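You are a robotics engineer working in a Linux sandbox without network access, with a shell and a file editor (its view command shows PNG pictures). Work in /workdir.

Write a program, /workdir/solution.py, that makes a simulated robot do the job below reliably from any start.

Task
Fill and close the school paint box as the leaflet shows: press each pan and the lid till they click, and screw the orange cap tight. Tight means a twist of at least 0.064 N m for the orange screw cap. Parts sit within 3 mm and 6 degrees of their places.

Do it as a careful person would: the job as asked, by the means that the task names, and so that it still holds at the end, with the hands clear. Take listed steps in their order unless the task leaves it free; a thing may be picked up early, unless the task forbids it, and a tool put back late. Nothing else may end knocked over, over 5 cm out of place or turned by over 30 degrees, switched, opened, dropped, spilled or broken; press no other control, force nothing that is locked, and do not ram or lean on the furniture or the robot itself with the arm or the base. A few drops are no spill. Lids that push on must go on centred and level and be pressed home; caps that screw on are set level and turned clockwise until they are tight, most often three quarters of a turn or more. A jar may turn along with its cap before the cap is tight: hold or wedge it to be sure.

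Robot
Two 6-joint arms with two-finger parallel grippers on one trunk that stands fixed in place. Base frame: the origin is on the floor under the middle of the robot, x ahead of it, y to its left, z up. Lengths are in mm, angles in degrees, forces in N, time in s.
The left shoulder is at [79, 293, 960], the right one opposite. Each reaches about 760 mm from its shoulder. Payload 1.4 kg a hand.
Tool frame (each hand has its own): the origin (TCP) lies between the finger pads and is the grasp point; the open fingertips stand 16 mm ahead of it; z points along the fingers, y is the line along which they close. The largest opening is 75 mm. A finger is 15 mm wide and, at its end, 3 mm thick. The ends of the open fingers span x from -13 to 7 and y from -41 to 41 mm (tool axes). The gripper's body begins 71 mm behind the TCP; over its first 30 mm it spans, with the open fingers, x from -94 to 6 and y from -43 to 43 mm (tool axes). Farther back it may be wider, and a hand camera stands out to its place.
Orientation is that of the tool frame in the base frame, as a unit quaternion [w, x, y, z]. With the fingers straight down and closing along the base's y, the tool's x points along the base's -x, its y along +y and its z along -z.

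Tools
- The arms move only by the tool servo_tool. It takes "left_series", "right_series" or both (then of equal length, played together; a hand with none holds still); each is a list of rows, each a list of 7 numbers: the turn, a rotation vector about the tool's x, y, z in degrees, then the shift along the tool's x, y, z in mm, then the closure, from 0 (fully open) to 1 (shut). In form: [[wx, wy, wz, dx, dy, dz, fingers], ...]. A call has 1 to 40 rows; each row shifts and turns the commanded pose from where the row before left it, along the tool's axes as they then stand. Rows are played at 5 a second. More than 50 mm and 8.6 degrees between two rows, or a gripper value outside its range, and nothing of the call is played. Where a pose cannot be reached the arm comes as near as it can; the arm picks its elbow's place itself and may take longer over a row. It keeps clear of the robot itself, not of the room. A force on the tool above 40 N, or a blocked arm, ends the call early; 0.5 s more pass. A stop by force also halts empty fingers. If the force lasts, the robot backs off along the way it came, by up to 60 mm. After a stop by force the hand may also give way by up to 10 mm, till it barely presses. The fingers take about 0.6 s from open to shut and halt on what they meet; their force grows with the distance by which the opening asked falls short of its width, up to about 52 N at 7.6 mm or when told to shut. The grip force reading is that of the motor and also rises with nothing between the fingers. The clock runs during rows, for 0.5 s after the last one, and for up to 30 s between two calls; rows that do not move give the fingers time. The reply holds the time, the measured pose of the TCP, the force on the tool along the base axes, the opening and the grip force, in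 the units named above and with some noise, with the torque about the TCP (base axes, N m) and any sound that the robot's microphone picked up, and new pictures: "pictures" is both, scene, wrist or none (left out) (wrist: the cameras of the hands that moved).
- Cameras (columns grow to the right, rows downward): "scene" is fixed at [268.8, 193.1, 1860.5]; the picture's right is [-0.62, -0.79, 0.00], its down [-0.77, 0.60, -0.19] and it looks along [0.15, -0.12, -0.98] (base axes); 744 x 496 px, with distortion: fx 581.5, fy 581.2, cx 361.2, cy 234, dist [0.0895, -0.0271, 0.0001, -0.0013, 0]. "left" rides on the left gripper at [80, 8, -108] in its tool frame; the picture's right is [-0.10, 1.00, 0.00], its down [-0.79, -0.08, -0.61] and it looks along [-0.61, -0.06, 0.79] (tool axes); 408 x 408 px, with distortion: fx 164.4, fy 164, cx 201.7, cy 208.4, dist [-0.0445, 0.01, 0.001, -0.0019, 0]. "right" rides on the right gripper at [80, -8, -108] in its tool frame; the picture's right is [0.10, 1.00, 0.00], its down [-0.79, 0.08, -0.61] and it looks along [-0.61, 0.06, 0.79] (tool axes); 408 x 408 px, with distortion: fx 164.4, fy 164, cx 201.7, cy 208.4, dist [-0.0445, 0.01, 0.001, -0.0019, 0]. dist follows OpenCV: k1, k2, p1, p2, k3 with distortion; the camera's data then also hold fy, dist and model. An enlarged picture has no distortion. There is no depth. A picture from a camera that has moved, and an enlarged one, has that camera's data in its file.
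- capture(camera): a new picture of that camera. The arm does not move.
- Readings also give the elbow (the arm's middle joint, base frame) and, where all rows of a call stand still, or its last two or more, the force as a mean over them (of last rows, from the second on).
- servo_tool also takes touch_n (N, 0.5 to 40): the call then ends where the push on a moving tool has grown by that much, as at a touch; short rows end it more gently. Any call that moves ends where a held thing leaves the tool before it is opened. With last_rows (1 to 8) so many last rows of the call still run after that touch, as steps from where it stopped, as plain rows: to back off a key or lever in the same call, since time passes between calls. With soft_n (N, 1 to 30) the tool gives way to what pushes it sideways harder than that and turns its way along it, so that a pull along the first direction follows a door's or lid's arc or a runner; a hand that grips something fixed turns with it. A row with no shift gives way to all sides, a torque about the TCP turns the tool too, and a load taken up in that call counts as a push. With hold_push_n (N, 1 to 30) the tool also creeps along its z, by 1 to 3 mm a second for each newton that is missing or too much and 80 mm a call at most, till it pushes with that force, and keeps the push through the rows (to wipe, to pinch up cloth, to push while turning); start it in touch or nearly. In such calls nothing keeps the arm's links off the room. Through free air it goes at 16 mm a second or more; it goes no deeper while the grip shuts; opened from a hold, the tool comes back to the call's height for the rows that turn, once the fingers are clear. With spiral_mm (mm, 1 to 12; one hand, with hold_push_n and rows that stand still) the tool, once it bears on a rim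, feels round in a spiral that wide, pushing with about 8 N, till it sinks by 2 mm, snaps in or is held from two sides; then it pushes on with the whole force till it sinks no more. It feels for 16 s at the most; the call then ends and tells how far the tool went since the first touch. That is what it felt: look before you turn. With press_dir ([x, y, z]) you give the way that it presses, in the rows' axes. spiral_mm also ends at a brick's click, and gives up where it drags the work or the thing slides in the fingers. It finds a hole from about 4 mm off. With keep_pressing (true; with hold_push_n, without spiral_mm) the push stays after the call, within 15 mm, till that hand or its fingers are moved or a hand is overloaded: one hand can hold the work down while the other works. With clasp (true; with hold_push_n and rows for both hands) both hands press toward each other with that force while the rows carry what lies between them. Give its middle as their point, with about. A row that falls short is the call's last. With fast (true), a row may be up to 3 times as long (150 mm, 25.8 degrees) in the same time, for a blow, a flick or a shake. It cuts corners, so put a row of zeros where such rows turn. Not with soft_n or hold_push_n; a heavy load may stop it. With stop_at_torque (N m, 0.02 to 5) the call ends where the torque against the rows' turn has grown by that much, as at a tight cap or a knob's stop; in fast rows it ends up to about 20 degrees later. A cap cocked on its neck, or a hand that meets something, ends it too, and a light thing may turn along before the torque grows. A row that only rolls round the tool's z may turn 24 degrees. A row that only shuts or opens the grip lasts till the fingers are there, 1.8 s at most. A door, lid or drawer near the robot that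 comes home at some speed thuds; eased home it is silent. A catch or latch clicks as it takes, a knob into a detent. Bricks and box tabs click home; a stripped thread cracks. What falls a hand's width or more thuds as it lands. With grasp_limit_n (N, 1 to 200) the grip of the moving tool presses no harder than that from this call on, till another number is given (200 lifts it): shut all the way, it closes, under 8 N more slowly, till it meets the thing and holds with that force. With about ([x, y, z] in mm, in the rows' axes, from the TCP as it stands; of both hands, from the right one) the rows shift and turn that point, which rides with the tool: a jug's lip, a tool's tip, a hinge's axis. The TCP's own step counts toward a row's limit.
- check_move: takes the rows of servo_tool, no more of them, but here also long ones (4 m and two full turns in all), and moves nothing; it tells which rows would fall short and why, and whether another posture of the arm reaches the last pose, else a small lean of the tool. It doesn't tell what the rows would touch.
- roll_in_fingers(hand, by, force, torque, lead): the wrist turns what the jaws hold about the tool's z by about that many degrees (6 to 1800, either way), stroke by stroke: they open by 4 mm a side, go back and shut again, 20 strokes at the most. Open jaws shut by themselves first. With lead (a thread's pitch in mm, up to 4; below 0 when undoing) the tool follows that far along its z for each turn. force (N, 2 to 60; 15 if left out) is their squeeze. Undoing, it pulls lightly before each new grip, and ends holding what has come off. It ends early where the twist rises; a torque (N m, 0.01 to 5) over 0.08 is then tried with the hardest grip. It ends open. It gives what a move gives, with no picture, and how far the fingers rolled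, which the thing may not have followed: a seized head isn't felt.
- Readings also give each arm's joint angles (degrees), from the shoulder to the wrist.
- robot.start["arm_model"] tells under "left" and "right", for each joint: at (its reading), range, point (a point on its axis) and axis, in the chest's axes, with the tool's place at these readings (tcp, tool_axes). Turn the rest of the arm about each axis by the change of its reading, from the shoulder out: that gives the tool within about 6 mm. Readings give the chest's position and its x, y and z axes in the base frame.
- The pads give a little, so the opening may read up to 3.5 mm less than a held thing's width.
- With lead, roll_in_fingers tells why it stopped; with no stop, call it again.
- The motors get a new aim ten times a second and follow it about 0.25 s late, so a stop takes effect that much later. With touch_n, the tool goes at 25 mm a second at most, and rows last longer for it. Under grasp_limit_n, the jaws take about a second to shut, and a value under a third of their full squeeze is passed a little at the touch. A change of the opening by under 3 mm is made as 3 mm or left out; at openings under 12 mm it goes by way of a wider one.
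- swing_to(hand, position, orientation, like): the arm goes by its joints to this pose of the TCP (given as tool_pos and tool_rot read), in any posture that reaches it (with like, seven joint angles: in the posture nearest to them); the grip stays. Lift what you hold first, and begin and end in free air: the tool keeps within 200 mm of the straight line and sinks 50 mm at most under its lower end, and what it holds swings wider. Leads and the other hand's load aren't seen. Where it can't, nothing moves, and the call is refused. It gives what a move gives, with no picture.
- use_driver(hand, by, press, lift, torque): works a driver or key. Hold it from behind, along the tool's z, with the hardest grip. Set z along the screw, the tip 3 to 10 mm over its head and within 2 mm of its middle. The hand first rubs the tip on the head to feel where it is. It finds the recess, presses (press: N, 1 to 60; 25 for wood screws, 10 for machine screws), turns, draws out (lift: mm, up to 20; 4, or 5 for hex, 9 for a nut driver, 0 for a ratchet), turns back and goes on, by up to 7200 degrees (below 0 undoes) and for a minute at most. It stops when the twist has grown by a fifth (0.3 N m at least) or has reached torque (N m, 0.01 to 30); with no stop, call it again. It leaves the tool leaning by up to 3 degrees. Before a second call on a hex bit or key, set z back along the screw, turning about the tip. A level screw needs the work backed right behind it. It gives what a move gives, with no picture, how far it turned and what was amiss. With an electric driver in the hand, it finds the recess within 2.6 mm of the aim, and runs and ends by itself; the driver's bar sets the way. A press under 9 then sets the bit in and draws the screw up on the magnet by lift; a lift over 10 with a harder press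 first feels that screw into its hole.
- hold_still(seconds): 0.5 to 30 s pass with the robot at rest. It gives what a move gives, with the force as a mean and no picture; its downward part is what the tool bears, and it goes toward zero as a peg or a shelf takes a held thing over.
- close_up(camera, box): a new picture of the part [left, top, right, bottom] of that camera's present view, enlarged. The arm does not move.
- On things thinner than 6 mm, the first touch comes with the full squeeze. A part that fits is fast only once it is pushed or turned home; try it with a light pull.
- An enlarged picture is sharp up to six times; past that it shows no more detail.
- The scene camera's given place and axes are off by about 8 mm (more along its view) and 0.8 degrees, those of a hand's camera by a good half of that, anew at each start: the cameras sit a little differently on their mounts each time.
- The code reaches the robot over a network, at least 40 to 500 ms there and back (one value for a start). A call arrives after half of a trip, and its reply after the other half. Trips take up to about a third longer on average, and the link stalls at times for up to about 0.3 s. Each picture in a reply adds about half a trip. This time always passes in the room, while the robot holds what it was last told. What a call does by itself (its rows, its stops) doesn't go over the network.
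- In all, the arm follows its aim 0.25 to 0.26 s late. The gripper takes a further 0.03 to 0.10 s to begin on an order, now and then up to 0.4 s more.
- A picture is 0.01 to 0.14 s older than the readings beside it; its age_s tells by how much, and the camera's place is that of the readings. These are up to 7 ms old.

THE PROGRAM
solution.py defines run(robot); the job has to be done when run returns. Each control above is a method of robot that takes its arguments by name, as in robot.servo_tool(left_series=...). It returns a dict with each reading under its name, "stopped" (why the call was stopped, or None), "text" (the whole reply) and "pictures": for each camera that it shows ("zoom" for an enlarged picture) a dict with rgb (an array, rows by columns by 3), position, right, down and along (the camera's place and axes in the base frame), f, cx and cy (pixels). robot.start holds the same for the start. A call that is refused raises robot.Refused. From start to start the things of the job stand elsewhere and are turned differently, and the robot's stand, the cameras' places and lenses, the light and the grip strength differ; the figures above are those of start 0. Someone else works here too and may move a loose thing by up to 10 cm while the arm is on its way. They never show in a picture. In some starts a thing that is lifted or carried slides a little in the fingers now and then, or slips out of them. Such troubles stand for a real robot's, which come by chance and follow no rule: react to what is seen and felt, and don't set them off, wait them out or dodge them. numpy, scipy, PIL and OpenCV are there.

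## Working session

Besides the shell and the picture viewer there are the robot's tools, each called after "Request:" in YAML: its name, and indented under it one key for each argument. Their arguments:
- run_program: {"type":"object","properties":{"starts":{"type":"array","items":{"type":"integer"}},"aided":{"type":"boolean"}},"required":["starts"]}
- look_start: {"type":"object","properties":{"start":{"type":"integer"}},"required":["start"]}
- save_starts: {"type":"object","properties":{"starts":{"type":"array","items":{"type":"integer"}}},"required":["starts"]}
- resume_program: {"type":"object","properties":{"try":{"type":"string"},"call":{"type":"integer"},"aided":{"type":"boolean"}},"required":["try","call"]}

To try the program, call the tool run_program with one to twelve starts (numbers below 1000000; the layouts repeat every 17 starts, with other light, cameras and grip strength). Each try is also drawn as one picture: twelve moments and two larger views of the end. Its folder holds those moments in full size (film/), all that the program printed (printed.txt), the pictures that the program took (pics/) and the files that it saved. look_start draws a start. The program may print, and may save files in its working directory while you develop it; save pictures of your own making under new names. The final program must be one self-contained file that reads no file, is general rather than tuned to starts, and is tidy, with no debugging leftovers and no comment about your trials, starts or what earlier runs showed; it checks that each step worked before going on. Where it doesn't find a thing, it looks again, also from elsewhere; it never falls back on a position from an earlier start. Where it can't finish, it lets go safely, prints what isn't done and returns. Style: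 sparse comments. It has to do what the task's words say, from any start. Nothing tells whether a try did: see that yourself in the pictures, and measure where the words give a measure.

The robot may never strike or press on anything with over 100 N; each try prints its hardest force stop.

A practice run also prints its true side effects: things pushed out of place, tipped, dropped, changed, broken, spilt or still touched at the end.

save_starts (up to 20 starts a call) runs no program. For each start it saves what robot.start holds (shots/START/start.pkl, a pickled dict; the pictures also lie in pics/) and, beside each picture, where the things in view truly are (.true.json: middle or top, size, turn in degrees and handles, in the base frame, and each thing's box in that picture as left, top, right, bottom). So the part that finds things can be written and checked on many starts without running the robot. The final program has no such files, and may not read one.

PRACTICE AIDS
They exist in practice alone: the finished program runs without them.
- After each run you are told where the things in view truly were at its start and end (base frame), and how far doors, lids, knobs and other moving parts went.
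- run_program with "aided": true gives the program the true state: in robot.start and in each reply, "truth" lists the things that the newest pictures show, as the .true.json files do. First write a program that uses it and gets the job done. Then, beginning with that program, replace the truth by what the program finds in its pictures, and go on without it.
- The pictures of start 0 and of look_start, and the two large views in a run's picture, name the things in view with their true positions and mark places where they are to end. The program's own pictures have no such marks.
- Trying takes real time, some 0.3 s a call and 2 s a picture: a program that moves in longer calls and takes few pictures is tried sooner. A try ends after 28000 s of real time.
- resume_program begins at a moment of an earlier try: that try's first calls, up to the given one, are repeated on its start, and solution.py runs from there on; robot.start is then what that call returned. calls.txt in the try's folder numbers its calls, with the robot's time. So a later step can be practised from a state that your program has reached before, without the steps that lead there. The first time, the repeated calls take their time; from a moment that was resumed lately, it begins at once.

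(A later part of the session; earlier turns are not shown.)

```bash
cd /workdir && cat src/30_box.py src/35_terrain.py src/40_shapes.py src/45_search.py src/46_spot.py
```

```text
# ---------------------------------------------------------------- the box

PAN_ROWS, PAN_COLUMNS = (42.0, -14.0), 96.0 - 28 * np.arange(6)
PAN_SLOT = (33.0, 23.0)
FRAMES = {"well": ((39.0, -88.0, 13.1), (35.2, 35.2)),
          "dabber": ((-9.0, -88.0, 10.0), (28.0, 38.0)),
          "eraser": ((-51.0, -88.0, 9.0), (20.0, 42.0))}
BRUSH_LINE = -53.0
POSTS = [((BRUSH_LINE, y, 20.0), (16.0, 3.0)) for y in (107.5, -51.5)] + \
        [((BRUSH_LINE + side * 6.5, y, 19.0), (3.0, 6.0)) for y in (58.0, -2.0) for side in (-1, 1)]


def box_tops():
    """The top faces of the white frames, as (centre, size, 1 for a face or -1 for a hole in it)."""
    tops = [((x, 26.0, 10.0), (39.0, 173.0), 1) for x in PAN_ROWS]
    tops += [((x, y, 10.0), PAN_SLOT, -1) for x in PAN_ROWS for y in PAN_COLUMNS]
    for centre, size in FRAMES.values():
        tops += [(centre, np.add(size, 4), 1), (centre, size, -1)]
    return [(np.array(c), np.array(s), k) for c, s, k in tops + [(c, s, 1) for c, s in POSTS]]


BOX_EDGES = Edges.join([Edges.rectangle(c, s, k, 4.0, 0.5) for c, s, k in box_tops()])
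BOX_HALF = np.array([75.0, 120.0])


def grid(low, high, height, cell):
    xs, ys = np.meshgrid(np.arange(low[0], high[0], cell), np.arange(low[1], high[1], cell), indexing="ij")
    return np.stack([xs, ys, np.full(xs.shape, height)], -1)


def top_view(view, points):
    """The picture's colours at a grid of points, and where these are in sight."""
    uv, depth = view.pixels(points)
    return view.sample(view.rgb, uv), (view.sample(view.clear, uv) > 0.99) & (depth > 20)


def box_guesses(view, reach, cell):
    """Likely poses of the box within reach of where it is thought to be, by its blue and white pattern."""
    half = BOX_HALF + 15
    rgb, seen = top_view(view, grid(-half - reach, half + reach, 9, cell))
    if not seen.any():
        return []
    blue = np.clip((rgb[..., 2] - rgb[..., 0]) / (rgb[..., 2] + rgb[..., 0] + 8), 0, 0.5)
    blue = cv2.GaussianBlur(((blue - blue[seen].mean()) * seen).astype(np.float32), (0, 0), 1)
    guesses = []
    for yaw, scale in itertools.product(np.arange(-9, 10, 3) * DEG, (0.93, 1, 1.07)):
        spots = (grid(-half, half, 0, cell) @ rot(Z, yaw))[..., :2] / scale
        pattern = (abs(spots) < BOX_HALF).all(-1).astype(np.float32)
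        for centre, size, kind in box_tops():
            pattern[(abs(spots - centre[:2]) < size / 2 + kind).all(-1)] = kind < 0
        pattern = cv2.GaussianBlur(pattern, (0, 0), 2 / cell) - 0.6 * cv2.GaussianBlur(pattern, (0, 0), 12 / cell)
        match = cv2.matchTemplate(blue, (pattern - pattern.mean()) / pattern.std(), cv2.TM_CCORR)
        spot = np.r_[np.multiply(np.unravel_index(match.argmax(), match.shape), cell) - reach, 0]
        guesses.append((match.max(), pose(rot(Z, yaw), view.eye + (spot - view.eye) / scale)))
    return [guess for _, guess in sorted(guesses, key=lambda g: -g[0])[:5]]


# ---------------------------------------------------------------- what stands on the table

TABLE = -12.0
BOARD = np.array([[-155.0, -415.0], [125.0, 415.0]])


class Terrain:
    """The height of the table and of all that is on it, on a millimetre grid."""

    LOW, SIZE = np.array([-480, -720]), np.array([800, 1440])

    def __init__(self, height=None):
        self.height = np.full(self.SIZE, TABLE, np.float32) if height is None else height

    def copy(self):
        return Terrain(self.height.copy())

    def add(self, points):
        cells = (np.asarray(points)[:, :2] - self.LOW).round().astype(np.int32)
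        low, high = np.clip(cells.min(0), 0, self.SIZE), np.clip(cells.max(0) + 1, 0, self.SIZE)
        patch = self.height[low[0]:high[0], low[1]:high[1]]
        if patch.size:
            cover = cv2.fillConvexPoly(np.zeros(patch.shape, np.uint8), cv2.convexHull((cells - low)[:, ::-1].copy()), 1)
            np.maximum(patch, np.max(np.asarray(points)[:, 2]), out=patch, where=cover > 0)

    def widened(self, margin, steps=0, drop=0.0):
        """Everything grown sideways by margin, then by further steps of 2 mm that each lie lower by drop."""
        height = cv2.dilate(self.height, np.ones((2 * margin + 1,) * 2, np.uint8))
        for _ in range(steps):
            height = np.maximum(height, cv2.dilate(height, np.ones((5, 5), np.uint8)) - drop)
        return Terrain(height)

    def at(self, points):
        cells = np.clip((points[..., :2] - self.LOW + 0.5).astype(np.int32), 0, self.SIZE - 1)
        return self.height[cells[..., 0], cells[..., 1]]

    def clearance(self, points):
        return (points[..., 2] - self.at(points)).min(-1)


def furniture(box):
    """The fixed things around the empty box, whose pose in the base frame is given."""
    terrain = Terrain()
    terrain.add(corners((*BOARD[0], 0), (*BOARD[1], 0)))
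    terrain.add(corners((152, -200, 0), (300, 200, 250)))  # the leaflet on its stand
    terrain.add(apply(inv(box), corners((-200, -520, 0), (150, 520, 895))))  # the robot's trunk
    for hand in HANDS:
        terrain.add(apply(inv(box), arm_root(hand) + corners((-55, -55, 0), (55, 55, 80))))
    terrain.add(corners((*-BOX_HALF, 0), (*BOX_HALF, 6)))
    for side, (near, far) in itertools.product((-1, 1), (((72, -120), BOX_HALF), ((-75, 117), BOX_HALF))):
        terrain.add(corners((*near, 0), (*far, 12)) * (side, side, 1))
    for centre, size, kind in box_tops():
        if kind > 0:
            terrain.add(centre + corners((*-size / 2, 0), (*size / 2, 0)))
    return terrain


# ---------------------------------------------------------------- the parts' shapes

class Solid:
    """A convex piece with rounded edges. Each edge point lies between two faces, with normals a and b."""

    sign, creased = 0, True

    def outline(self, eye):
        """The fields of Edges, and which of them are in sight, for eyes of shape (..., 3)."""
        sight = unit(eye[..., None, :] - self.base)
        a, b = (sight * self.a).sum(-1), (sight * self.b).sum(-1)
        ridge = unit(self.a + self.b)
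        rim = a * b < 0
        out = unit(np.cross(self.along, sight))
        out *= np.sign((out * ridge).sum(-1, keepdims=True) + 1e-9)
        radius = np.broadcast_to(self.radius, len(self.base))
        points = self.base + radius[:, None] * np.where(rim[..., None], out, ridge)
        blur = np.where(rim, 0.12, 0.12 + 0.25 * radius)
        crease = (np.minimum(a, b) > 0.3) & self.creased
        return points, np.broadcast_to(self.along, points.shape), out, 0 * a + self.sign, blur, rim | crease

    def hull(self):
        return self.base + self.a * np.max(self.radius) + self.b * np.max(self.radius)

    def crossing(self, eye, way, axes):
        first, last = ((self.centre + side * (self.half - 0.3) - eye)[..., axes] / way[..., axes] for side in (-1, 1))
        return np.minimum(first, last).max(-1), np.maximum(first, last).min(-1)


class Block(Solid):
    def __init__(self, size, radius, height=0.0, step=2.5):
        self.half, self.radius, self.centre = np.divide(size, 2), radius, height * Z
        rows = []
        for i, sa, sb in itertools.product(range(3), (-1, 1), (-1, 1)):
            along, a, b = np.roll(np.eye(3), -i, 0) * [[1], [sa], [sb]]
            n = round(2 * (self.half[i] - radius) / step)
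            rows += [(self.centre + (a + b + along * (2 * k + 1 - n) / n) * (self.half - radius), along, a, b)
                     for k in range(n)]
        self.base, self.along, self.a, self.b = np.swapaxes(rows, 0, 1)

    def faces(self):
        """For each way to pinch it: the closing axis, the width, and the half size of the face that the pads meet."""
        return [(axis, 2 * self.half[axis], self.half - 0.5 * np.max(self.radius)) for axis in range(3)]

    def hull(self):
        return self.centre + corners(-self.half, self.half)

    def hides(self, eye, points):
        enter, leave = self.crossing(eye, points - eye + 1e-9, [0, 1, 2])
        return (enter < leave) & (enter < 1)


class Drum(Solid):
    def __init__(self, width, length, radius, height=0.0, step=2.5):
        self.half, self.radius, self.centre = np.array([width, width, length]) / 2, radius, height * Z
        n = round(np.pi * width / step)
        self.a = np.tile(rot(Z, np.arange(n) * 2 * np.pi / n) @ X, (2, 1))
        self.b = np.repeat([Z, -Z], n, 0)
        self.base, self.along = self.centre + (self.a + self.b) * (self.half - radius), np.cross(Z, self.a)
        n = round(length / step)
        self.levels = np.tile((2 * np.arange(n) + 1 - n) / n * (length / 2 - radius), 2)

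    def faces(self):
        return [(0, 2 * self.half[0], np.array([9, 2, self.half[2] - 0.5]))]

    def outline(self, eye):
        toward = unit(eye * (1, 1, 0))[..., None, :]
        lean = np.minimum(self.half[0] / norm(eye[..., :2]), 1)[..., None, None]
        sides = np.repeat([-1, 1], len(self.levels) // 2)[:, None]
        out = lean * toward + np.sqrt(1 - lean ** 2) * sides * np.cross(Z, toward)
        points = self.centre + out * self.half[0] + self.levels[:, None] * Z
        steep = np.broadcast_to((norm(unit(eye)[..., :2]) > 0.3)[..., None], points.shape[:-1])
        flanks = points, np.broadcast_to(Z, points.shape), out, np.zeros(steep.shape), np.full(steep.shape, 0.25), steep
        return [np.concatenate(pair, eye.ndim - 1) for pair in zip(super().outline(eye), flanks)]

    def hides(self, eye, points):
        way = points - eye + 1e-9
        enter, leave = self.crossing(eye, way, [2])
        square = (way[..., :2] ** 2).sum(-1)
        nearest = -(eye * way)[..., :2].sum(-1) / square
        depth = ((self.half[0] - 0.3) ** 2 - ((eye + nearest[..., None] * way)[..., :2] ** 2).sum(-1)) / square
        chord = np.sqrt(np.maximum(depth, 0))
        enter, leave = np.maximum(enter, nearest - chord), np.minimum(leave, nearest + chord)
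        return (enter < leave) & (enter < 1)


class Lathe:
    """A slender piece turned about z, given as rows of height and radius."""

    def __init__(self, profile, marks, step=2.5):
        self.heights, self.radii = np.transpose(profile)
        self.levels = np.tile(np.arange(self.heights[0] + 1, self.heights[-1], step), 2)
        self.marks, self.centre = np.repeat(marks, 3), 0 * Z

    def faces(self):
        return [(0, 2 * self.radii.max(), np.array([9, 1.5, 14]))]

    def hull(self):
        half = np.array([self.radii.max(), self.radii.max(), self.heights[-1]])
        return corners(-half, half)

    def outline(self, eye):
        toward = unit(eye * (1, 1, 0))[..., None, :]
        flank = np.repeat([-1, 1], len(self.levels) // 2)[:, None] * np.cross(Z, toward)
        ring = unit(toward + np.resize([-0.6, 0, 0.6], len(self.marks))[:, None] * np.cross(Z, toward))
        out, levels = np.concatenate([flank, ring], -2), np.r_[self.levels, self.marks]
        points = out * np.interp(levels, self.heights, self.radii)[:, None] + levels[:, None] * Z
        along = np.concatenate([0 * flank + Z, np.cross(Z, ring)], -2)
        out = np.concatenate([flank, 0 * ring + Z], -2)
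        seen = norm(unit(eye[..., None, :] - points)[..., :2]) > 0.3
        return points, along, out, np.zeros(seen.shape), np.full(seen.shape, 0.2), seen

    def hides(self, eye, points):
        way = points - eye + 1e-9
        nearest = -(eye * way)[..., :2].sum(-1) / (way[..., :2] ** 2).sum(-1)
        spot = eye + nearest[..., None] * way
        return (nearest < 1) & (norm(spot[..., :2]) < np.interp(spot[..., 2], self.heights, self.radii, 0, 0))


class Shell(Block):
    """A block of clear, bluish plastic: only its rim shows, and it hides nothing."""

    sign, creased = 2, False

    def hides(self, eye, points):
        return np.zeros(points.shape[:-1], bool)


class Mouth:
    """The rim of a round opening in a face that looks up (side 1) or down (-1)."""

    def __init__(self, width, height, side, step=2.5):
        n = round(np.pi * width / step)
        self.out, self.side = rot(Z, np.arange(n) * 2 * np.pi / n) @ X, side
        self.points = height * Z + self.out * width / 2

    def outline(self, eye):
        seen = unit(eye[..., None, :] - self.points)[..., 2] * self.side > 0.25
        points, along, out = (np.broadcast_to(v, seen.shape + (3,)) for v in (self.points, np.cross(Z, self.out), self.out))
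        return points, along, out, np.full(seen.shape, -1), np.full(seen.shape, 0.15), seen

    @staticmethod
    def hides(eye, points):
        return np.zeros(points.shape[:-1], bool)


class Shape:
    """A part made of pieces, about the middle of its size. It is held by the first piece; turns leave it the same."""

    def __init__(self, name, size, pieces, turns):
        self.name, self.half, self.pieces, self.turns = name, np.divide(size, 2), pieces, np.array(turns)
        self.corners = corners(-self.half, self.half)
        self.rim = np.concatenate([np.linspace(a, b, int(norm(a - b) / 15) + 2) for a, b in itertools.combinations(self.corners, 2)
                                   if np.sum(a != b) == 1])
        self.hulls = [piece.hull() for piece in pieces if not isinstance(piece, Mouth)]

    def outline(self, eye):
        parts = []
        for piece in self.pieces:
            *fields, seen = piece.outline(eye)
            for other in self.pieces:
                if other is not piece:
                    seen = seen & ~other.hides(eye[..., None, :], fields[0])
            parts.append((*fields, seen))
        return [np.concatenate(field, eye.ndim - 1) for field in zip(*parts)]

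    def edges(self, view, place):
        *fields, seen = self.outline((view.eye - place[:3, 3]) @ place[:3, :3])
        return Edges(*fields)[seen]

    def hides(self, place, eye, points):
        start, ends = (eye - place[:3, 3]) @ place[:3, :3], (points - place[:3, 3]) @ place[:3, :3]
        return np.any([piece.hides(start, ends) for piece in self.pieces], 0)


class Pan(Shape):
    """A white body with a cake of paint on top. The rim around the cake is brighter than what borders on it."""

    def __init__(self):
        body, cake = Block((22, 32, 13.5), 1.2, -0.75), Block((19.6, 29.6, 1.5), 0.7, 6.75)
        upper, foot = body.a[:, 2] + body.b[:, 2] > 0, cake.a[:, 2] + cake.b[:, 2] < 0
        body.sign, body.creased, cake.creased = upper * 1, ~upper, False
        cake.base[foot] += (cake.a + cake.b)[foot] * cake.radius
        cake.radius = cake.radius * ~foot
        super().__init__("pan", (22, 32, 15), [body, cake], spins(2))

    def outline(self, eye):
        points, along, out, sign, blur, seen = super().outline(eye)
        body, eye = self.pieces[0], eye[..., None, :]
        beside = points + 0.6 * out
        on_rim = body.hides(eye, eye + 2 * (beside - eye)) & (np.arange(seen.shape[-1]) >= len(body.base))
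        return points, along, out, np.where(on_rim, -1, sign), blur, seen


def spins(n):
    return list(rot(Z, np.arange(n) * 2 * np.pi / n))


ANY_WAY_UP = spins(2) + [turn @ rot(X, np.pi) for turn in spins(2)]
PAN = Pan()
WELL = Shape("well", (34, 34, 25.3), [Block((34, 34, 18), 3.9, -3.65), Drum(24, 7.3, 0.3, 9), Mouth(21.3, 12.65, 1)], spins(4))
< truncated lines 318-323 >
...0, 14), 2, 24.7), Shell((149.8, 239.8, 35.4), 0.3, 0, 4)], spins(2))


# ---------------------------------------------------------------- finding a part's pose

def turned_up(ups, step):
    """Orientations that bring each of these directions of a part to the top, at every yaw."""
    axis = np.cross(ups, Z) + 1e-6 * X
    upright = Rotation.from_rotvec(unit(axis) * np.arccos(np.clip(ups[:, 2:], -1, 1))).as_matrix()
    return (rot(Z, np.arange(0, 360, step) * DEG)[:, None] @ upright).reshape(-1, 3, 3)


def sphere(n):
    k = np.arange(n) + 0.5
    z = 1 - 2 * k / n
    return np.c_[np.sqrt(1 - z * z) * np.cos(2.39996 * k), np.sqrt(1 - z * z) * np.sin(2.39996 * k), z]


def angle_between(a, b, turns):
    """The least angle from orientations a to b, for a part that these turns leave unchanged."""
    trace = np.einsum("...ij,kij->...k", a, b @ turns)
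    return np.arccos(np.clip((trace.max(-1) - 1) / 2, -1, 1))


def distinct(orientations, turns, apart, most=None):
    kept, left = [], np.arange(len(orientations))
    while len(left) and len(kept) != most:
        kept.append(left[0])
        left = left[angle_between(orientations[left], orientations[left[0]], turns) > apart]
    return np.array(kept)


class Patch:
    """How clearly edges of each direction show in a view around a point, as seen straight along the ray to it."""

    CELL, SIZE, WAYS = 0.75, 124, 8

    def __init__(self, view, point):
        self.eye, self.point = view.eye, point
        self.ahead, self.distance = unit(point - view.eye), norm(point - view.eye)
        first = unit(np.cross(view.cam[:3, 1], self.ahead))
        self.axes = np.array([first, np.cross(self.ahead, first)])
        half = self.CELL * self.SIZE / 2
        uv = view.pixels(point + grid((-half, -half), (half, half), 0, self.CELL)[..., :2] @ self.axes)[0]
        blur = max(0.35 * self.CELL * view.f / self.distance, 0.1)
        rgb = view.sample(cv2.GaussianBlur(view.rgb, (0, 0), blur), uv)
        self.seen = cv2.erode((view.sample(view.clear, uv) > 0.99).astype(np.float32), np.ones((3, 3)))
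        slopes = np.gradient(rgb, axis=(0, 1))
        whole = np.sqrt((slopes[0] ** 2 + slopes[1] ** 2).sum(-1)) + 1e-6
        floor = 3 * np.median(whole[self.seen > 0]) if self.seen.any() else 1
        self.maps = []
        for angle in np.arange(self.WAYS) * np.pi / self.WAYS:
            across = norm(np.cos(angle) * slopes[0] + np.sin(angle) * slopes[1])
            clear = (across ** 2 / (across ** 2 + floor ** 2) * (across / whole) ** 8).astype(np.float32)
            clear = cv2.GaussianBlur(cv2.dilate(clear, np.ones((3, 3))), (0, 0), 1)
            self.maps.append((clear - 0.3) * self.seen)
        self.maps = np.array(self.maps).ravel()

    def scan(self, sketch, orientations, reach):
        """For each orientation the best score within reach, and the sideways shift that gives it."""
        points, along, _, _, _, seen = sketch.outline((self.eye - self.point) @ orientations)
        frames = np.swapaxes(orientations, 1, 2) @ np.c_[self.axes.T, self.ahead]
        order = np.argsort(~seen, 1, kind="stable")[:, :seen.sum(1).max()]
        points, along = (np.take_along_axis(v, order[..., None], 1) @ frames for v in (points, along))
        seen = np.take_along_axis(seen, order, 1) * norm(along[..., :2])
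        cells = points[..., :2] / (1 + points[..., 2:] / self.distance) / self.CELL + self.SIZE / 2
        ways = np.round(np.arctan2(along[..., 0], -along[..., 1]) / np.pi * self.WAYS).astype(int) % self.WAYS
        steps = np.arange(-(reach // 1.5), reach // 1.5 + 1).astype(int) * 2
        shifts = np.array([s for s in itertools.product(steps, steps) if norm(s) * self.CELL <= reach])
        index = (ways * self.SIZE ** 2 + cells.round() @ (self.SIZE, 1)).astype(np.int32)
        weights = seen.astype(np.float32)
        scores = np.array([(self.maps.take(index + s, mode="clip") * weights).sum(1) for s in shifts @ (self.SIZE, 1)])
        return scores.max(0), shifts[scores.argmax(0)] * self.CELL @ self.axes


@functools.cache
def orientations_of(sketch):
    """All ways in which a part can lie, and a factor that favours the flat ones."""
    flat = turned_up(np.r_[np.eye(3), -np.eye(3)], 7.5)
    every = np.r_[flat, turned_up(sphere(230), 360 / 27)]
    kept = distinct(every, sketch.turns, 5 * DEG)
    return every[kept], 1 + 0.08 * (kept < len(flat))


SKETCHES = {shape: Shape(shape.name, 2 * shape.half, pieces, turns) for shape, pieces, turns in (
    (PAN, [Block((21.5, 31.5, 14.2), 1, 0, 4.5)], ANY_WAY_UP),
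    (WELL, [Block((34, 34, 18), 3.9, -3.65, 5), Drum(24, 7.3, 0.3, 9, 5), Mouth(21.3, 12.65, 1, 5)], spins(4)),
    (DABBER, [Block((36, 26, 18), 2.8, 0, 4.5)], ANY_WAY_UP),
    (ERASER, [Block((40, 18, 15), 2, 0, 4.5)], ANY_WAY_UP),
    (CAP, [Drum(31.7, 12, 1.4, 0, 4)], spins(24) + [turn @ rot(X, np.pi) for turn in spins(24)]))}


def search(shape, views, patches, reach=9.0):
    """The best fit of a shape that lies any way up near the patches' point."""
    sketch = SKETCHES[shape]
    ways, favour = orientations_of(sketch)
    scores, shifts = map(np.array, zip(*(patch.scan(sketch, ways, reach) for patch in patches)))
    order, fits = np.argsort(-scores.sum(0) * favour), []
    axes = np.array([patch.axes for patch in patches])
    for k in order[distinct(ways[order], sketch.turns, 20 * DEG, 5)]:
        seen = np.einsum("vij,vj->vi", axes, shifts[:, k])
        shift = np.linalg.lstsq(np.r_[axes.reshape(-1, 3), 0.15 * np.eye(3)], np.r_[seen.ravel(), 0, 0, 0])[0]
        rest = np.array([(s - a.T @ a @ shift) @ v.cam[:3, :2] for s, a, v in zip(shifts[:, k], axes, views)])
        for flip in (np.eye(3), rot(X, np.pi))[:1 + (shape is PAN)]:
            fits.append(Fit(shape.edges, views, pose(ways[k] @ flip, patches[0].point + shift), sigmas(5, 10),
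                            (2.5, 1.5, 1, 0.7), slack=1.5, shifts=rest))
    return max(fits, key=lambda fit: fit.merit)


def unhidden(shape, terrain):
    """A model that gives those edges of a shape that the terrain does not hide."""
    def model(view, place):
        edges = shape.edges(view, place)
        points, eye = apply(view.frame @ place, edges.points), apply(view.frame, [view.eye])
        path = points[:, None] + unit(eye - points)[:, None] * np.arange(2, 30, 3)[:, None]
        return edges[terrain.clearance(path) > 0]
    return model


def track(shape, view, place, spread, axis, model=None, reach=12):
    """Finds a part near where it was, when it may have shifted, and turned a little about an axis."""
    model, reaches = model or shape.edges, (4, 3, 2, 1, 0.7) if shape in SKETCHES else (9, 6, 4, 3, 2, 1)
    fits = [Fit(model, [view], place, spread, reaches)]
    if fits[0].share < 0.85:
        if shape in SKETCHES:
            ways = rot(axis, np.arange(-24, 25, 6) * DEG) @ place[:3, :3]
            scores, shifts = Patch(view, place[:3, 3]).scan(SKETCHES[shape], ways, reach)
            starts = [pose(ways[k], place[:3, 3] + shifts[k]) for k in np.argsort(-scores)[:2]]
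        else:
            starts = [moved(place, (0, 0, 0, *axis * angle * DEG)) for angle in (-18, -12, -6, 6, 12, 18)]
            starts += [moved(place, way * reach * 0.7) for way in spins(6) @ view.cam[:3, 0]]
        fits += [Fit(model, [view], start, 2 * spread, reaches, place) for start in starts]
    return max(fits, key=lambda fit: fit.merit)


def enclosed_spots(view, middle, reach, cell=1.25):
    """Points near the middle that edges surround as they would a small part, each with a score up to 1."""
    points = grid(middle[:2] - reach, middle[:2] + reach, 5, cell)
    rgb, seen = top_view(view, points)
    if not seen.any():
        return []
    seen = ndimage.binary_erosion(seen, iterations=4)
    slopes = np.gradient(cv2.GaussianBlur(np.log(rgb + 12), (0, 0), 0.8), axis=(0, 1))
    whole = np.sqrt((slopes[0] ** 2 + slopes[1] ** 2).sum(-1)) + 1e-9
    floor, sides = max(4 * np.quantile(whole[seen], 0.4), 0.025) if seen.any() else 1, []
    for angle in np.arange(16) * np.pi / 8:
        way = np.array([np.cos(angle), np.sin(angle)])
        across = norm(way[0] * slopes[0] + way[1] * slopes[1])
        clear = (across ** 2 / (across ** 2 + floor ** 2) * (across / whole) ** 2 * seen).astype(np.float32)
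        ray = np.zeros((41, 41), np.uint8)
        ray[tuple((20 + np.outer(np.arange(5, 24) / cell, way)).round().astype(int).T)] = 1
        sides.append(cv2.dilate(clear, ray, borderValue=0))
    score = cv2.GaussianBlur(np.sort(sides, 0)[:6].mean(0), (0, 0), 4 / cell)
    peaks = (score == ndimage.maximum_filter(score, 25)) & (score > 0.12)
    return list(zip(score[peaks], points[peaks]))


def streak(view, middle, reach, channel, height):
    """The longest slender patch of strong red (channel 0), or of blue (2) beside the box: its length and its pose."""
    points = grid(middle[:2] - reach, middle[:2] + reach, height, 1.0)
    rgb, seen = top_view(view, points)
    if not seen.any():
        return 0, None
    rgb = rgb / np.median(rgb[seen] / rgb[seen].mean(-1, keepdims=True), 0)
    rival = rgb[..., 1:].max(-1) if channel == 0 else rgb[..., 0]
    ground = view.on_plane(view.pixels(points)[0], 5)
    beside = (abs(ground[..., :2]) > BOX_HALF + 6).any(-1) | (channel == 0)
    strong = seen & (rgb[..., channel] > 1.5 * rival + 4) & beside & ((points[..., 0] < 140) | (abs(points[..., 1]) > 280))
    labels, count = ndimage.label(ndimage.binary_opening(strong, iterations=2))
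    best = 0, None
    for k in range(1, count + 1):
        spots = points[labels == k]
        spread, axes = np.linalg.eigh(np.cov(spots[:, :2].T))
        width, length = np.sqrt(12 * spread)
        if length > max(2.4 * width, 45, best[0]) and width < 28:
            best = length, pose(rot(Z, np.arctan2(axes[1, 1], axes[0, 1])), spots.mean(0))
    return best


def cake_line(view, place):
    """How deep the dark line is that a cake on this pan's top would draw inside the rim, as a share of the brightness."""
    depths = []
    for out, along in ((X, Y), (-X, Y), (Y, X), (-Y, X)):
        points = 6 * Z + np.linspace(-0.7, 0.7, 40)[:, None] * along * PAN.half + out * PAN.half
        rgb, seen = top_view(view, apply(place, points + np.arange(-4.5, 0.1, 0.15)[:, None, None] * out))
        if seen.all():
            level = rgb.mean((1, 2))
            brim = np.minimum(np.maximum.accumulate(level), np.maximum.accumulate(level[::-1])[::-1])
            depths.append((brim - level).max() / level.max())
    return max(depths, default=0.0)


# For the two long parts: the colour channel and height of their streak, and their likely poses in its frame.
STREAKS = {BRUSH: (0, 14.0, [pose(rot(Y, way * np.pi / 2), (21 * way, 0, -2)) for way in (1, -1)]),
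           LID: (2, 45.0, [pose(rot(Z, np.pi / 2) @ rot(X, lean * DEG), (0, 0, -28)) for lean in (0, -3, 3)])}


def fit_long(shape, views, point):
    channel, height, poses = STREAKS[shape]
    places = [streak(view, point, 110, channel, height)[1] for view in views]
    fits = [Fit(shape.edges, views, place @ way, sigmas(8, 4), (10, 8, 6, 4, 3, 2, 1.2), slack=1.5)
            for place in places if place is not None for way in poses]
    return max(fits, key=lambda fit: fit.merit, default=None)


HUES = {DABBER: (1.0, 0.82, 0.2), ERASER: (0.22, 0.62, 0.4), CAP: (1.0, 0.45, 0.18)}
PAINTS = {"white": (1.0, 1.0, 1.0), "yellow": (1.03, 0.84, 0.22), "orange": (1.0, 0.48, 0.22),
          "red": (0.78, 0.21, 0.22), "pink": (0.98, 0.57, 0.73), "purple": (0.45, 0.29, 0.66),
          "blue": (0.24, 0.37, 0.76), "teal": (0.19, 0.58, 0.63), "green": (0.26, 0.59, 0.3),
          "brown": (0.47, 0.32, 0.25), "grey": (0.58, 0.58, 0.63), "black": (0.24, 0.24, 0.25)}


def shows_hue(view, point, hue):
    rgb, seen = top_view(view, grid(point[:2] - 15, point[:2] + 15, point[2], 1.0))
    rgb = rgb[seen] / surroundings(view, point)
    chroma = rgb / (rgb.sum(-1, keepdims=True) + 1e-3) - 1 / 3
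    return np.sum((norm(chroma) > 0.08) & (unit(chroma) @ unit(hue - np.mean(hue)) > 0.95)) > 60


def paint_seen(view, place):
    """The colour of a pan's cake, with its white rim as 1, or None if the view does not show it."""
    colour = face_colour(view, place, PAN)
    rim, seen = top_view(view, apply(place, Edges.rectangle(6 * Z, (21, 31), 0, 1.0).points)[None])
    if colour is None or seen.mean() < 0.5:
        return None
    grey = surroundings(view, place[:3, 3])
    return colour / grey * grey.mean() / np.quantile(rim[seen].mean(-1), 0.87)


def identify(views, point):
    """The small part that lies at the point, as its shape and fit, or None."""
    patches, fits = [Patch(view, point) for view in views], {}
    for reach, shape in itertools.product((9, 18), SKETCHES):
        if shape not in HUES or any(shows_hue(view, point, HUES[shape]) for view in views):
            fit = search(shape, views, patches, reach)
            fits[shape] = max(fit, fits.get(shape, fit), key=lambda f: f.merit)
        found = max(fits, key=lambda s: fits[s].merit)
        if fits[found].share > (0.65 if shape is CAP else 0.85):
            break
    fit = fits[found]
    if fit.share < 0.6:
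        return None
    if found in (PAN, CAP) and is_flipped(found, views, fit):
        fit = Fit(found.edges, views, fit.pose @ pose(rot(X, np.pi)), sigmas(5, 10), (2.5, 1.5, 1, 0.7),
                  slack=1.5, shifts=fit.shifts)
    return found, fit


def face_colour(view, place, shape):
    """The colour in the middle of a part's top, or None if the view does not show it."""
    top = apply(place, grid(-0.5 * shape.half, 0.5 * shape.half, shape.half[2], 1.0))
    rgb, seen = top_view(view, top)
    if seen.mean() > 0.5 and unit(view.eye - place[:3, 3]) @ place[:3, 2] > 0.3:
        return np.median(rgb[seen], 0)
    return None


def is_flipped(shape, views, fit):
    """Whether top and bottom are mistaken for each other: a pan's top has its cake, and a cap is dark inside."""
    votes = []
    for (k, view), side in itertools.product(enumerate(views), (1, -1)):
        place = fit.seen_by(view, k) @ pose(rot(X, (side < 0) * np.pi))
        colour = face_colour(view, place, shape)
        if colour is None:
            continue
        around = surroundings(view, place[:3, 3])
        if shape is CAP:
            votes.append(side if colour[0] > 0.45 * around[0] else -side)
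        elif np.ptp(colour / around) > 0.25 * (colour / around).max():
            votes.append(3 * side)
        else:
            votes.append(side * np.clip(cake_line(view, place) / 0.02 - 1, -1, 3))
    return sum(votes) < 0 if votes else shape is CAP and fit.pose[2, 2] < 0


def surroundings(view, point):
    """The colour of the grey ground around a part."""
    ring = rot(Z, np.arange(60) * 6 * DEG) @ X * np.array([24, 28, 32])[:, None, None]
    rgb, seen = top_view(view, ring + point)
    return np.median(rgb[seen], 0) + 1 if seen.any() else np.full(3, 128.0)
```

```bash
cd /workdir && tail -12 src/40_shapes.py && cat src/50_arm.py src/55_grasp.py src/57_steps.py
```

```text
    return list(rot(Z, np.arange(n) * 2 * np.pi / n))


ANY_WAY_UP = spins(2) + [turn @ rot(X, np.pi) for turn in spins(2)]
PAN = Pan()
WELL = Shape("well", (34, 34, 25.3), [Block((34, 34, 18), 3.9, -3.65), Drum(24, 7.3, 0.3, 9), Mouth(21.3, 12.65, 1)], spins(4))
DABBER = Shape("dabber", (36, 26, 18), [Block((36, 26, 18), 2.8)], ANY_WAY_UP)
ERASER = Shape("eraser", (40, 18, 15), [Block((40, 18, 15), 2)], ANY_WAY_UP)
CAP = Shape("cap", (31.7, 31.7, 12), [Drum(31.7, 12, 1.4)], spins(24))
BRUSH = Shape("brush", (9, 9, 152), [Lathe(((-76, 2.7), (-60, 3.5), (-40, 4.3), (34, 4.3), (45, 3.8), (56, 3.5), (62, 4.1),
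                                             (66, 3.5), (71, 2.5), (76, 0.6)), (-76, 34, 56))], spins(24))
LID = Shape("lid", (150, 240, 35.4), [Block((12, 60, 14), 2, 24.7), Shell((149.8, 239.8, 35.4), 0.3, 0, 4)], spins(2))


# ---------------------------------------------------------------- one arm

STIFFNESS = np.array([80e3, 80e3, 80e3, 10e3, 10e3, 10e3])  # N mm per radian
JOINT_LOW, JOINT_HIGH = np.array([[-100, -25, 25, -76, -75, -113], [100, 100, 160, 76, 75, 113]]) * DEG
STRETCH = 505.0
# The corners of the gripper's body and of its camera, and how far each has to stay from the middle of the trunk.
BULK = np.r_[corners((-96, -46, -105), (8, 46, -66)), corners((80, -20, -124), (101, 20, -99))]
KEEP_OFF = np.repeat((175.0, 152.0), 8)


def camera_pose(pic):
    axes = Rotation.from_matrix(np.transpose([pic["right"], pic["down"], pic["along"]]))
    return pose(axes.as_matrix(), pic["position"])


def between(a, b, shares):
    step, shares = gap(a, b), np.asarray(shares)[:, None]
    return pose(Rotation.from_rotvec(shares * step[3:]).as_matrix() @ a[:3, :3], a[:3, 3] + shares * step[:3])


class Arm:
    """Moves and looks with one arm. Poses given to it are true ones, in the box's frame."""

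    def __init__(self, robot, hand, box):
        self.robot, self.hand, self.clicks = robot, hand, 0
        self.note(robot.start)
        self.aim, self.asked = self.read, self.opening
        self.goal, self.trim, self.adrift, self.parked = self.q, np.zeros(6), True, False
        self.cal = Calibration(hand, box, inv(self.read) @ camera_pose(robot.start["pictures"][hand]))

    def note(self, reply):
        w, x, y, z = reply[self.hand + "_tool_rot"]
        self.read = pose(Rotation.from_quat([x, y, z, w]).as_matrix(), reply[self.hand + "_tool_pos"])
        self.q = joints(self.hand, self.read)[0]
        self.opening = reply[self.hand + "_gripper_width"]
        self.reply = reply
        self.listen(reply)

    def listen(self, reply):
        self.clicks += any(line.startswith("heard") and "snap" in line for line in reply["text"].splitlines())

    @property
    def tool(self):
        return self.cal.tool(self.q)

    def room(self, tool):
        """Joint readings for tool poses, and the margin to the arm's limits (mm or degrees; below 0: out of reach)."""
        q, stretch = self.cal.joints(tool)
        bulk = apply(chain(self.hand, q)[0], BULK)[..., :2]
        trunk = (norm(np.maximum(abs(bulk) - (0, 260), 0)) - KEEP_OFF).min(-1)
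        return q, np.min([np.minimum(q - JOINT_LOW, JOINT_HIGH - q).min(-1) / DEG, STRETCH - stretch, trunk], 0)

    def play(self, qs, opening=None, may_stop=False, **options):
        """Runs through these joint commands, one a row. If it may stop, returns why it did, or None."""
        self.asked = self.asked if opening is None else opening
        closure, aims, last = float(np.clip(1 - self.asked / OPEN, 0, 1)), [], self.aim
        for aim in chain(self.hand, np.asarray(qs))[0]:
            step = gap(last, aim)
            n = int(max(norm(step[:3]) / 48, norm(step[3:]) / (8.4 * DEG))) + 1
            aims += list(between(last, aim, np.arange(1, n + 1) / n))
            last = aim
        for first in range(0, len(aims), 40):
            part = np.array(aims[first:first + 40])
            steps = inv(np.r_[[self.aim], part[:-1]]) @ part
            rows = np.c_[log(steps) / DEG, steps[:, :3, 3], np.full(len(part), closure)].round(5)
            self.note(self.robot.servo_tool(**{self.hand + "_series": rows.tolist()}, **options))
            self.aim = part[-1]
            stop = self.reply["stopped"] or ("out of reach" if "out of reach" in self.reply["text"] else None)
            if stop:
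                self.aim, self.goal, self.trim, self.adrift = self.read, self.q, np.zeros(6), True
                if may_stop:
                    return stop
                raise Setback(stop)
        return None

    def anchor(self):
        """Sets the commanded pose outright: at the start and after a stop it is known only roughly."""
        x, y, z, w = Rotation.from_matrix(self.read[:3, :3]).as_quat().tolist()
        with contextlib.suppress(self.robot.Refused):
            reply = self.robot.swing_to(hand=self.hand, position=self.read[:3, 3].tolist(), orientation=[w, x, y, z],
                                        like=self.reply[self.hand + "_joint angles"])
            self.aim, self.goal, self.trim, self.adrift = self.read, self.q, np.zeros(6), False
            self.note(reply)

    def follow(self, qs, opening=None, rest=1, **options):
        self.goal = qs[-1]
        return self.play(np.r_[qs, [qs[-1]] * rest].reshape(-1, 6) + self.trim if rest else qs + self.trim,
                         opening, **options)

    def line(self, start, end, pace):
        step = gap(start, end)
        n = int(max(norm(step[:3]) / pace, norm(step[3:]) / (7 * DEG))) + 1
        return self.cal.joints(between(start, end, np.arange(1, n + 1) / n))[0]

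    def slide(self, *tools, pace=20, **options):
        """Goes straight from pose to pose, by pace mm a row."""
        stops = (self.cal.tool(self.goal),) + tools
        return self.follow(np.concatenate([self.line(a, b, pace) for a, b in zip(stops, stops[1:])]), **options)

    def settle(self, within=0.7, tries=3):
        """Makes up for what the soft joints fall short of their goal."""
        for _ in range(tries):
            miss = gap(self.tool, self.cal.tool(self.goal))
            if norm(miss[:3]) < within and norm(miss[3:]) < 0.8 * DEG:
                break
            self.trim = self.trim + 0.8 * (self.goal - self.q)
            self.follow([self.goal])

    def nudge(self, step):
        """Adds a small step to all commands that follow."""
        tool = self.cal.tool(self.goal)
        self.trim = self.trim + self.cal.joints(moved(tool, step))[0] - self.cal.joints(tool)[0]

    def load(self, force, at, moment=(0, 0, 0)):
        """How far beyond its goal each joint must be sent for the tool to push with this force at a point."""
        wrench = np.r_[force, moment + np.cross(at - self.cal.tool(self.goal)[:3, 3], force)]
        return jacobian(self.hand, self.goal).T @ wrench / STIFFNESS

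    def press(self, at, forces):
        """Pushes down at a point, harder and harder. Returns whether something clicked."""
        trim, clicks = self.trim, self.clicks
        for force in forces:
            self.trim = trim + self.load(-force * Z, at)
            if self.follow([self.goal], rest=2, may_stop=True) or self.clicks > clicks:
                break
        self.goal, self.trim = self.q, np.zeros(6)
        return self.clicks > clicks

    def dip(self, height, depth=0.0):
        """Rises by height and sinks slowly to depth below the goal: then friction acts alike each time."""
        tool = self.cal.tool(self.goal)
        levels = np.r_[np.multiply(height, (0.5, 1, 1))[:3 * (height > 0)], np.arange(height - 1.5, -depth, -1.5), -depth]
        self.follow(self.cal.joints(pose(tool[:3, :3], tool[:3, 3] + np.outer(levels, Z)))[0])

    def touch_down(self):
        for _ in range(6):
            height = self.tool[2, 3]
            self.slide(raised(self.cal.tool(self.goal), -5), pace=2.6)
            if height - self.tool[2, 3] < 2.5:
                break

    def let_go(self, opening):
        """Takes the strain out of the arm, so that it drags nothing along, and opens the fingers."""
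        self.goal = self.q
        self.trim = self.load(-0.7 * Z, self.tool[:3, 3])
        self.follow([self.goal], rest=0, may_stop=True)
        for _ in range(3):
            self.grip(opening, 2, may_stop=True)
            if self.opening > opening - 1.5:
                break
        self.trim = np.zeros(6)

    def rise(self, height, **options):
        self.slide(backed(self.cal.tool(self.goal), height), pace=12, **options)

    def grip(self, opening, rows=1, **options):
        return self.play([joints(self.hand, self.aim)[0]] * rows, opening, **options)

    def look(self, points=None, margin=0.0):
        """An enlarged picture that holds the points, or the whole view."""
        lens, box = self.robot.start["pictures"][self.hand], np.array([0, 0, 408, 408])
        if points is not None:
            local = apply(inv(self.cal.camera(self.q)), np.reshape(points, (-1, 3)))
            depth = np.maximum(local[:, 2:], 20)
            flat = np.clip(local[:, :2] / depth, -1.5, 1.5)
            uv = flat * (1 + lens["dist"][0] * (flat ** 2).sum(1, keepdims=True)) * lens["f"] + (lens["cx"], lens["cy"])
            pad = margin * lens["f"] / depth * (1 + (flat ** 2).sum(1, keepdims=True))
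            low, high = np.clip((uv - pad).min(0), 0, 408), np.clip((uv + pad).max(0), 0, 408)
            half = np.clip((high - low).max() / 2, 34, 204)
            middle = np.clip((low + high) / 2, half, 408 - half)
            box = np.r_[middle - half, middle + half]
        reply = self.robot.close_up(camera=self.hand, box=[int(b) for b in box])
        self.listen(reply)
        pic = reply["pictures"]["zoom"]
        q = joints(self.hand, camera_pose(pic) @ inv(self.cal.seat))[0]
        view = View(pic, self.cal.camera(q))
        view.q, view.arm, view.tool, view.opening = q, self, self.cal.tool(q), self.opening
        view.block_fingers(view.tool, self.opening)
        return view

    def travel(self, tool, terrain, carried=None, opening=None, above=35.0):
        """Goes to a pose in free air. An empty hand that is stopped on the way rises and sets out once more."""
        self.cal.unpin()
        for last in (carried is not None, True):
            if self.adrift:
                self.anchor()
            self.trim = np.zeros(6)
            if not self.follow(self.route(tool, terrain, carried, opening, above), opening, may_stop=not last):
                return
            self.slide(moved(self.tool, (25, 0, 50)), may_stop=True)

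    def route(self, tool, terrain, carried, opening, above):
        """The way by the joints to a pose, with the shoulder raised to stay above everything."""
        end = self.cal.joints(tool)[0]
        rough = self.cal.tool(self.goal + np.linspace(0, 1, 30)[:, None] * (end - self.goal))
        steps = gap(rough[:-1], rough[1:])
        n = int(np.maximum(norm(steps[:, :3]) / 40, norm(steps[:, 3:]) / (8 * DEG)).sum()) + 2
        qs = self.goal + np.linspace(0, 1, n + 1)[:, None] * (end - self.goal)
        points = hand_points(max(self.asked, opening or 0))
        points = points if carried is None else np.r_[points, carried]
        swept = apply(self.cal.tool(qs), points)
        clear = terrain.clearance(swept)
        way = np.r_[0, np.cumsum(norm(np.diff(swept, axis=0)).max(1))]
        wanted = np.minimum(above, np.minimum(clear[0] + 0.5 * way, clear[-1] + 0.5 * (way[-1] - way)))
        lift = np.maximum(wanted - clear, 0)
        lift[1:-1] = np.maximum(lift, 0.6 * ndimage.maximum_filter1d(lift, 3))[1:-1]
        qs[:, 1] -= lift / np.maximum(norm(chain(self.hand, qs)[0][:, :2, 3] - arm_root(self.hand)[:2]) - 60, 120)
        return qs[1:]

    def vantages(self, target, distance, terrain, slant=20.0, above=25.0):
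        """Tool poses that have the target in the picture, slant degrees off the fingers' direction."""
        yaw, tilt = np.meshgrid(np.arange(-135, 136, 15), np.arange(-30, 46, 7.5))
        turns = facing(yaw.ravel(), tilt.ravel())
        spot = self.cal.seat[:3, 3] + distance * (rot(Y, -slant * DEG) @ Z)
        tools = pose(turns, target - turns @ spot)
        q, margin = self.room(tools)
        good = (margin > 0) & (terrain.clearance(apply(tools, hand_points(self.asked))) > above)
        sight = unit(target - (tools @ self.cal.seat)[:, :3, 3])
        return tools[good], sight[good], abs(q - self.goal).max(-1)[good] / DEG

    def find_fingers(self):
        """Learns the camera's seat from the open fingers in its picture."""
        mount = self.cal.mount()
        view = self.look(apply(self.tool, finger_sections(OPEN)[:, :3].reshape(-1, 3)), 6)
        view.cam, view.clear[2:-2, 2:-2] = mount, 1
        shift = carry_over(view.eye, np.zeros(3))
        outline = finger_outline(OPEN)
        fit = Fit(lambda *_: outline, [view], np.eye(4), shift @ np.diag(sigmas(5, 0.4) ** 2) @ shift.T,
                  (8, 6, 4, 3, 2, 1, 0.7, 0.5))
        if fit.share > 0.65:
            self.cal.add_mount(inv(fit.pose) @ mount, shift.T @ fit.info @ shift / 2)
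        return fit.share > 0.65

    def find_box(self, view, edges, learn=True):
        """Corrects the view's camera pose by the box's edges in it. Returns whether they were found."""
        shift = carry_over(view.eye, np.zeros(3))
        doubt = shift @ self.cal.doubt(view.q) @ shift.T
        fit = Fit(lambda *_: edges, [view], np.eye(4), 4 * doubt, (4, 3, 2, 1, 1))
        if fit.share < 0.85 and fit.count > 150:
            for start in box_guesses(view, 50, 2.0)[:3]:
                wide = Fit(lambda *_: edges, [view], start, 9 * doubt + np.diag(sigmas(4, 1) ** 2), (8, 6, 4, 2, 1, 1), np.eye(4))
                fit = max(fit, wide, key=lambda f: f.support)
        view.fit = fit
        if fit.share < 0.75 or fit.support < 60:
            return False
        shift = carry_over(view.eye, fit.pose[:3, 3])
        view.cam = inv(fit.pose) @ view.cam
        if learn:
            self.cal.add_camera(view.q, view.cam, shift.T @ fit.info @ shift)
        view.tool = view.cam @ inv(self.cal.mount())
        return True


# ---------------------------------------------------------------- ways to hold a part

PAD = np.array([(x, 0, z) for z in np.arange(TIP - 0.5, 3, -1.0) for x in np.arange(-16, 6, 1.0)
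                if np.interp(-z, -FINGER[:, 0], FINGER[:, 1]) < x < 5])
NIP = np.array([0, 0, TIP - 4.5])
TURN_STEP = 7.5


YAWS, TILTS = np.arange(-180, 180, 15), np.arange(-37.5, 53, TURN_STEP)
RESTS = turned_up(np.r_[np.eye(3), -np.eye(3)], 15)  # row 6 * yaw + face


def tightness(clearance):
    return np.where(clearance > 1, 2 * np.exp(-(np.maximum(clearance, 1) - 1) / 1.5), np.inf)


def settling(shape, up):
    """For directions in a part's frame that point up: the face that ends on top, and a cost for the fall onto it."""
    reach = np.sort(abs(up) / shape.half, -1)
    axis = (abs(up) / shape.half).argmax(-1)
    face = axis + 3 * (np.take_along_axis(up, axis[..., None], -1)[..., 0] < 0)
    slope, tall = reach[..., 1] / reach[..., 2], shape.half[axis] / shape.half.min()
    return face, np.where((slope < 0.56) & (tall < 2.7), 3 * slope + 0.5 * (tall - 1), np.inf), slope < 0.01


class Grasps:
    """Tool poses in a part's frame that pinch its body, with the width held and a cost for a poor hold.

    The stances are the pairs of a grasp and a tilt of the hand with which the part can be put on flat ground.
    """

    def __init__(self, shape):
        rows = [row for face in shape.pieces[0].faces() for row in self.pinches(shape, *face)]
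        self.tools, self.widths, self.costs = map(np.array, zip(*rows))
        self.kinds = np.array([np.argmax(angle_between(RESTS, rest, shape.turns) < DEG) for rest in RESTS])
        hands, holds = facing(0, TILTS), inv(self.tools)
        turns = hands @ holds[:, None, :3, :3]
        face, fall, level = settling(shape, turns[..., 2, :])
        lowest = (apply(holds, np.concatenate(shape.hulls)) @ hands[:, 2].T).min(1)
        cost = fall + tightness((hand_points(30) @ hands[:, 2].T).min(0) - lowest)
        self.grasp, self.tilt = pairs = np.nonzero(np.isfinite(cost))
        self.stance_costs, self.level = cost[pairs].astype(np.float32), level[pairs]
        nearness = np.einsum("pij,rij->pr", turns[pairs], RESTS) - 9 * (np.arange(len(RESTS)) % 6 != face[pairs][:, None])
        self.rests = self.kinds[(nearness.argmax(1) + 6 * YAWS[:, None] // 15) % len(RESTS)]

    @staticmethod
    def pinches(shape, axis, width, flat):
        close, u, v = np.roll(np.eye(3), -axis, 0)
        spots = [0 * X] + [way * k for way in (u, v, -u, -v) for k in abs(way) @ flat - np.arange(-1, 8, 1.5) if k > 1]
        sides = (1,) if (shape.turns @ close @ close).min() < -0.99 else (1, -1)
        hand = hand_points(width)
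        for side, angle in itertools.product(sides, np.arange(0, 360, TURN_STEP) * DEG):
            ahead = rot(close, angle) @ u
            turn = np.c_[np.cross(side * close, ahead), side * close, ahead]
            for spot in spots + [-ahead * k for k in (-3, 2)]:
                pad = (PAD - NIP) @ turn.T + spot
                touch = np.clip((flat - abs(pad)).min(1) / 2 + 0.5, 0, 1)
                middle = touch @ pad / max(touch.sum(), 1)
                cost = 3 * max(0, 1 - touch.sum() / min(90, 2 * (flat @ u) * (flat @ v))) + norm(middle[:2]) / 8
                if cost < 2.6:
                    tool = pose(turn, shape.pieces[0].centre + spot - turn @ NIP)
                    points = apply(tool, hand)
                    inside = [((points > hull.min(0) - 1) & (points < hull.max(0) + 1)).all(1).any() for hull in shape.hulls[1:]]
                    if not any(inside):
                        yield tool, width, cost


grasps_of = functools.cache(Grasps)


def way_out(tool):
    """The direction nearest to straight up in which the open fingers can leave a part."""
    closing = tool[..., :3, 1]
    return unit(Z - closing * closing[..., 2:])


def backed(tool, distance):
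    return pose(tool[..., :3, :3], tool[..., :3, 3] + distance * way_out(tool))


def strain(arm, tools, widths, terrain, gaps, spare=0.0):
    """The cost of having the tool at these poses: infinite if out of reach or if the hand does not fit in.

    The hand has to fit with the jaws opened past the widths by each of the gaps but the last, which is only wished for.
    """
    widths, cost = np.broadcast_to(widths, tools.shape[:-2]), np.full(tools.shape[:-2], np.inf)
    margin, down = np.full(cost.shape, -1.0), tools[..., 2, 2] < -0.5
    margin[down] = arm.room(tools[down])[1] - spare
    for width in np.unique(widths):
        some = (margin > 0) & (widths == width)
        poses = tools[some]
        *needed, wished = (terrain.clearance(apply(poses, hand_points(min(width + extra, OPEN)))) for extra in gaps)
        cost[some] = (tightness(np.min(needed, 0)) + np.minimum(tightness(wished) / 2, 1.2) + 2 * np.exp(-margin[some] / 5)
                      + 2 * (1 + poses[:, 2, 2]) + 4 * abs(poses[:, 2, 1]))
    return cost


# ---------------------------------------------------------------- the leaflet's steps

# goal: the part's pose in the box; depth: how far it goes into its place; grip: the squeeze that it is held with.
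Step = collections.namedtuple("Step", "name shape goal depth grip")
ACROSS = rot(Z, np.pi / 2)
STEPS = [Step(colour + " pan", PAN, pose(ACROSS, (x, y, 12.5)), 5, 40)
         for colour, (x, y) in zip(PAINTS, itertools.product(PAN_ROWS, PAN_COLUMNS))]
STEPS += [Step("water well", WELL, pose(None, (39, -88, 17.65)), 8, 25),
          Step("cap", CAP, pose(None, (39, -88, 30)), 6.5, 15),
          Step("brush", BRUSH, pose(rot(X, -np.pi / 2), (BRUSH_LINE, 28, 17.5)), 7, 15),
          Step("eraser", ERASER, pose(ACROSS, (-51, -88, 12.5)), 4, 15),
          Step("dabber", DABBER, pose(ACROSS, (-9, -88, 14)), 5, 8),
          Step("lid", LID, pose(None, (0, 0, 24)), 5.5, 50)]
CLICKING = (PAN, LID)
```

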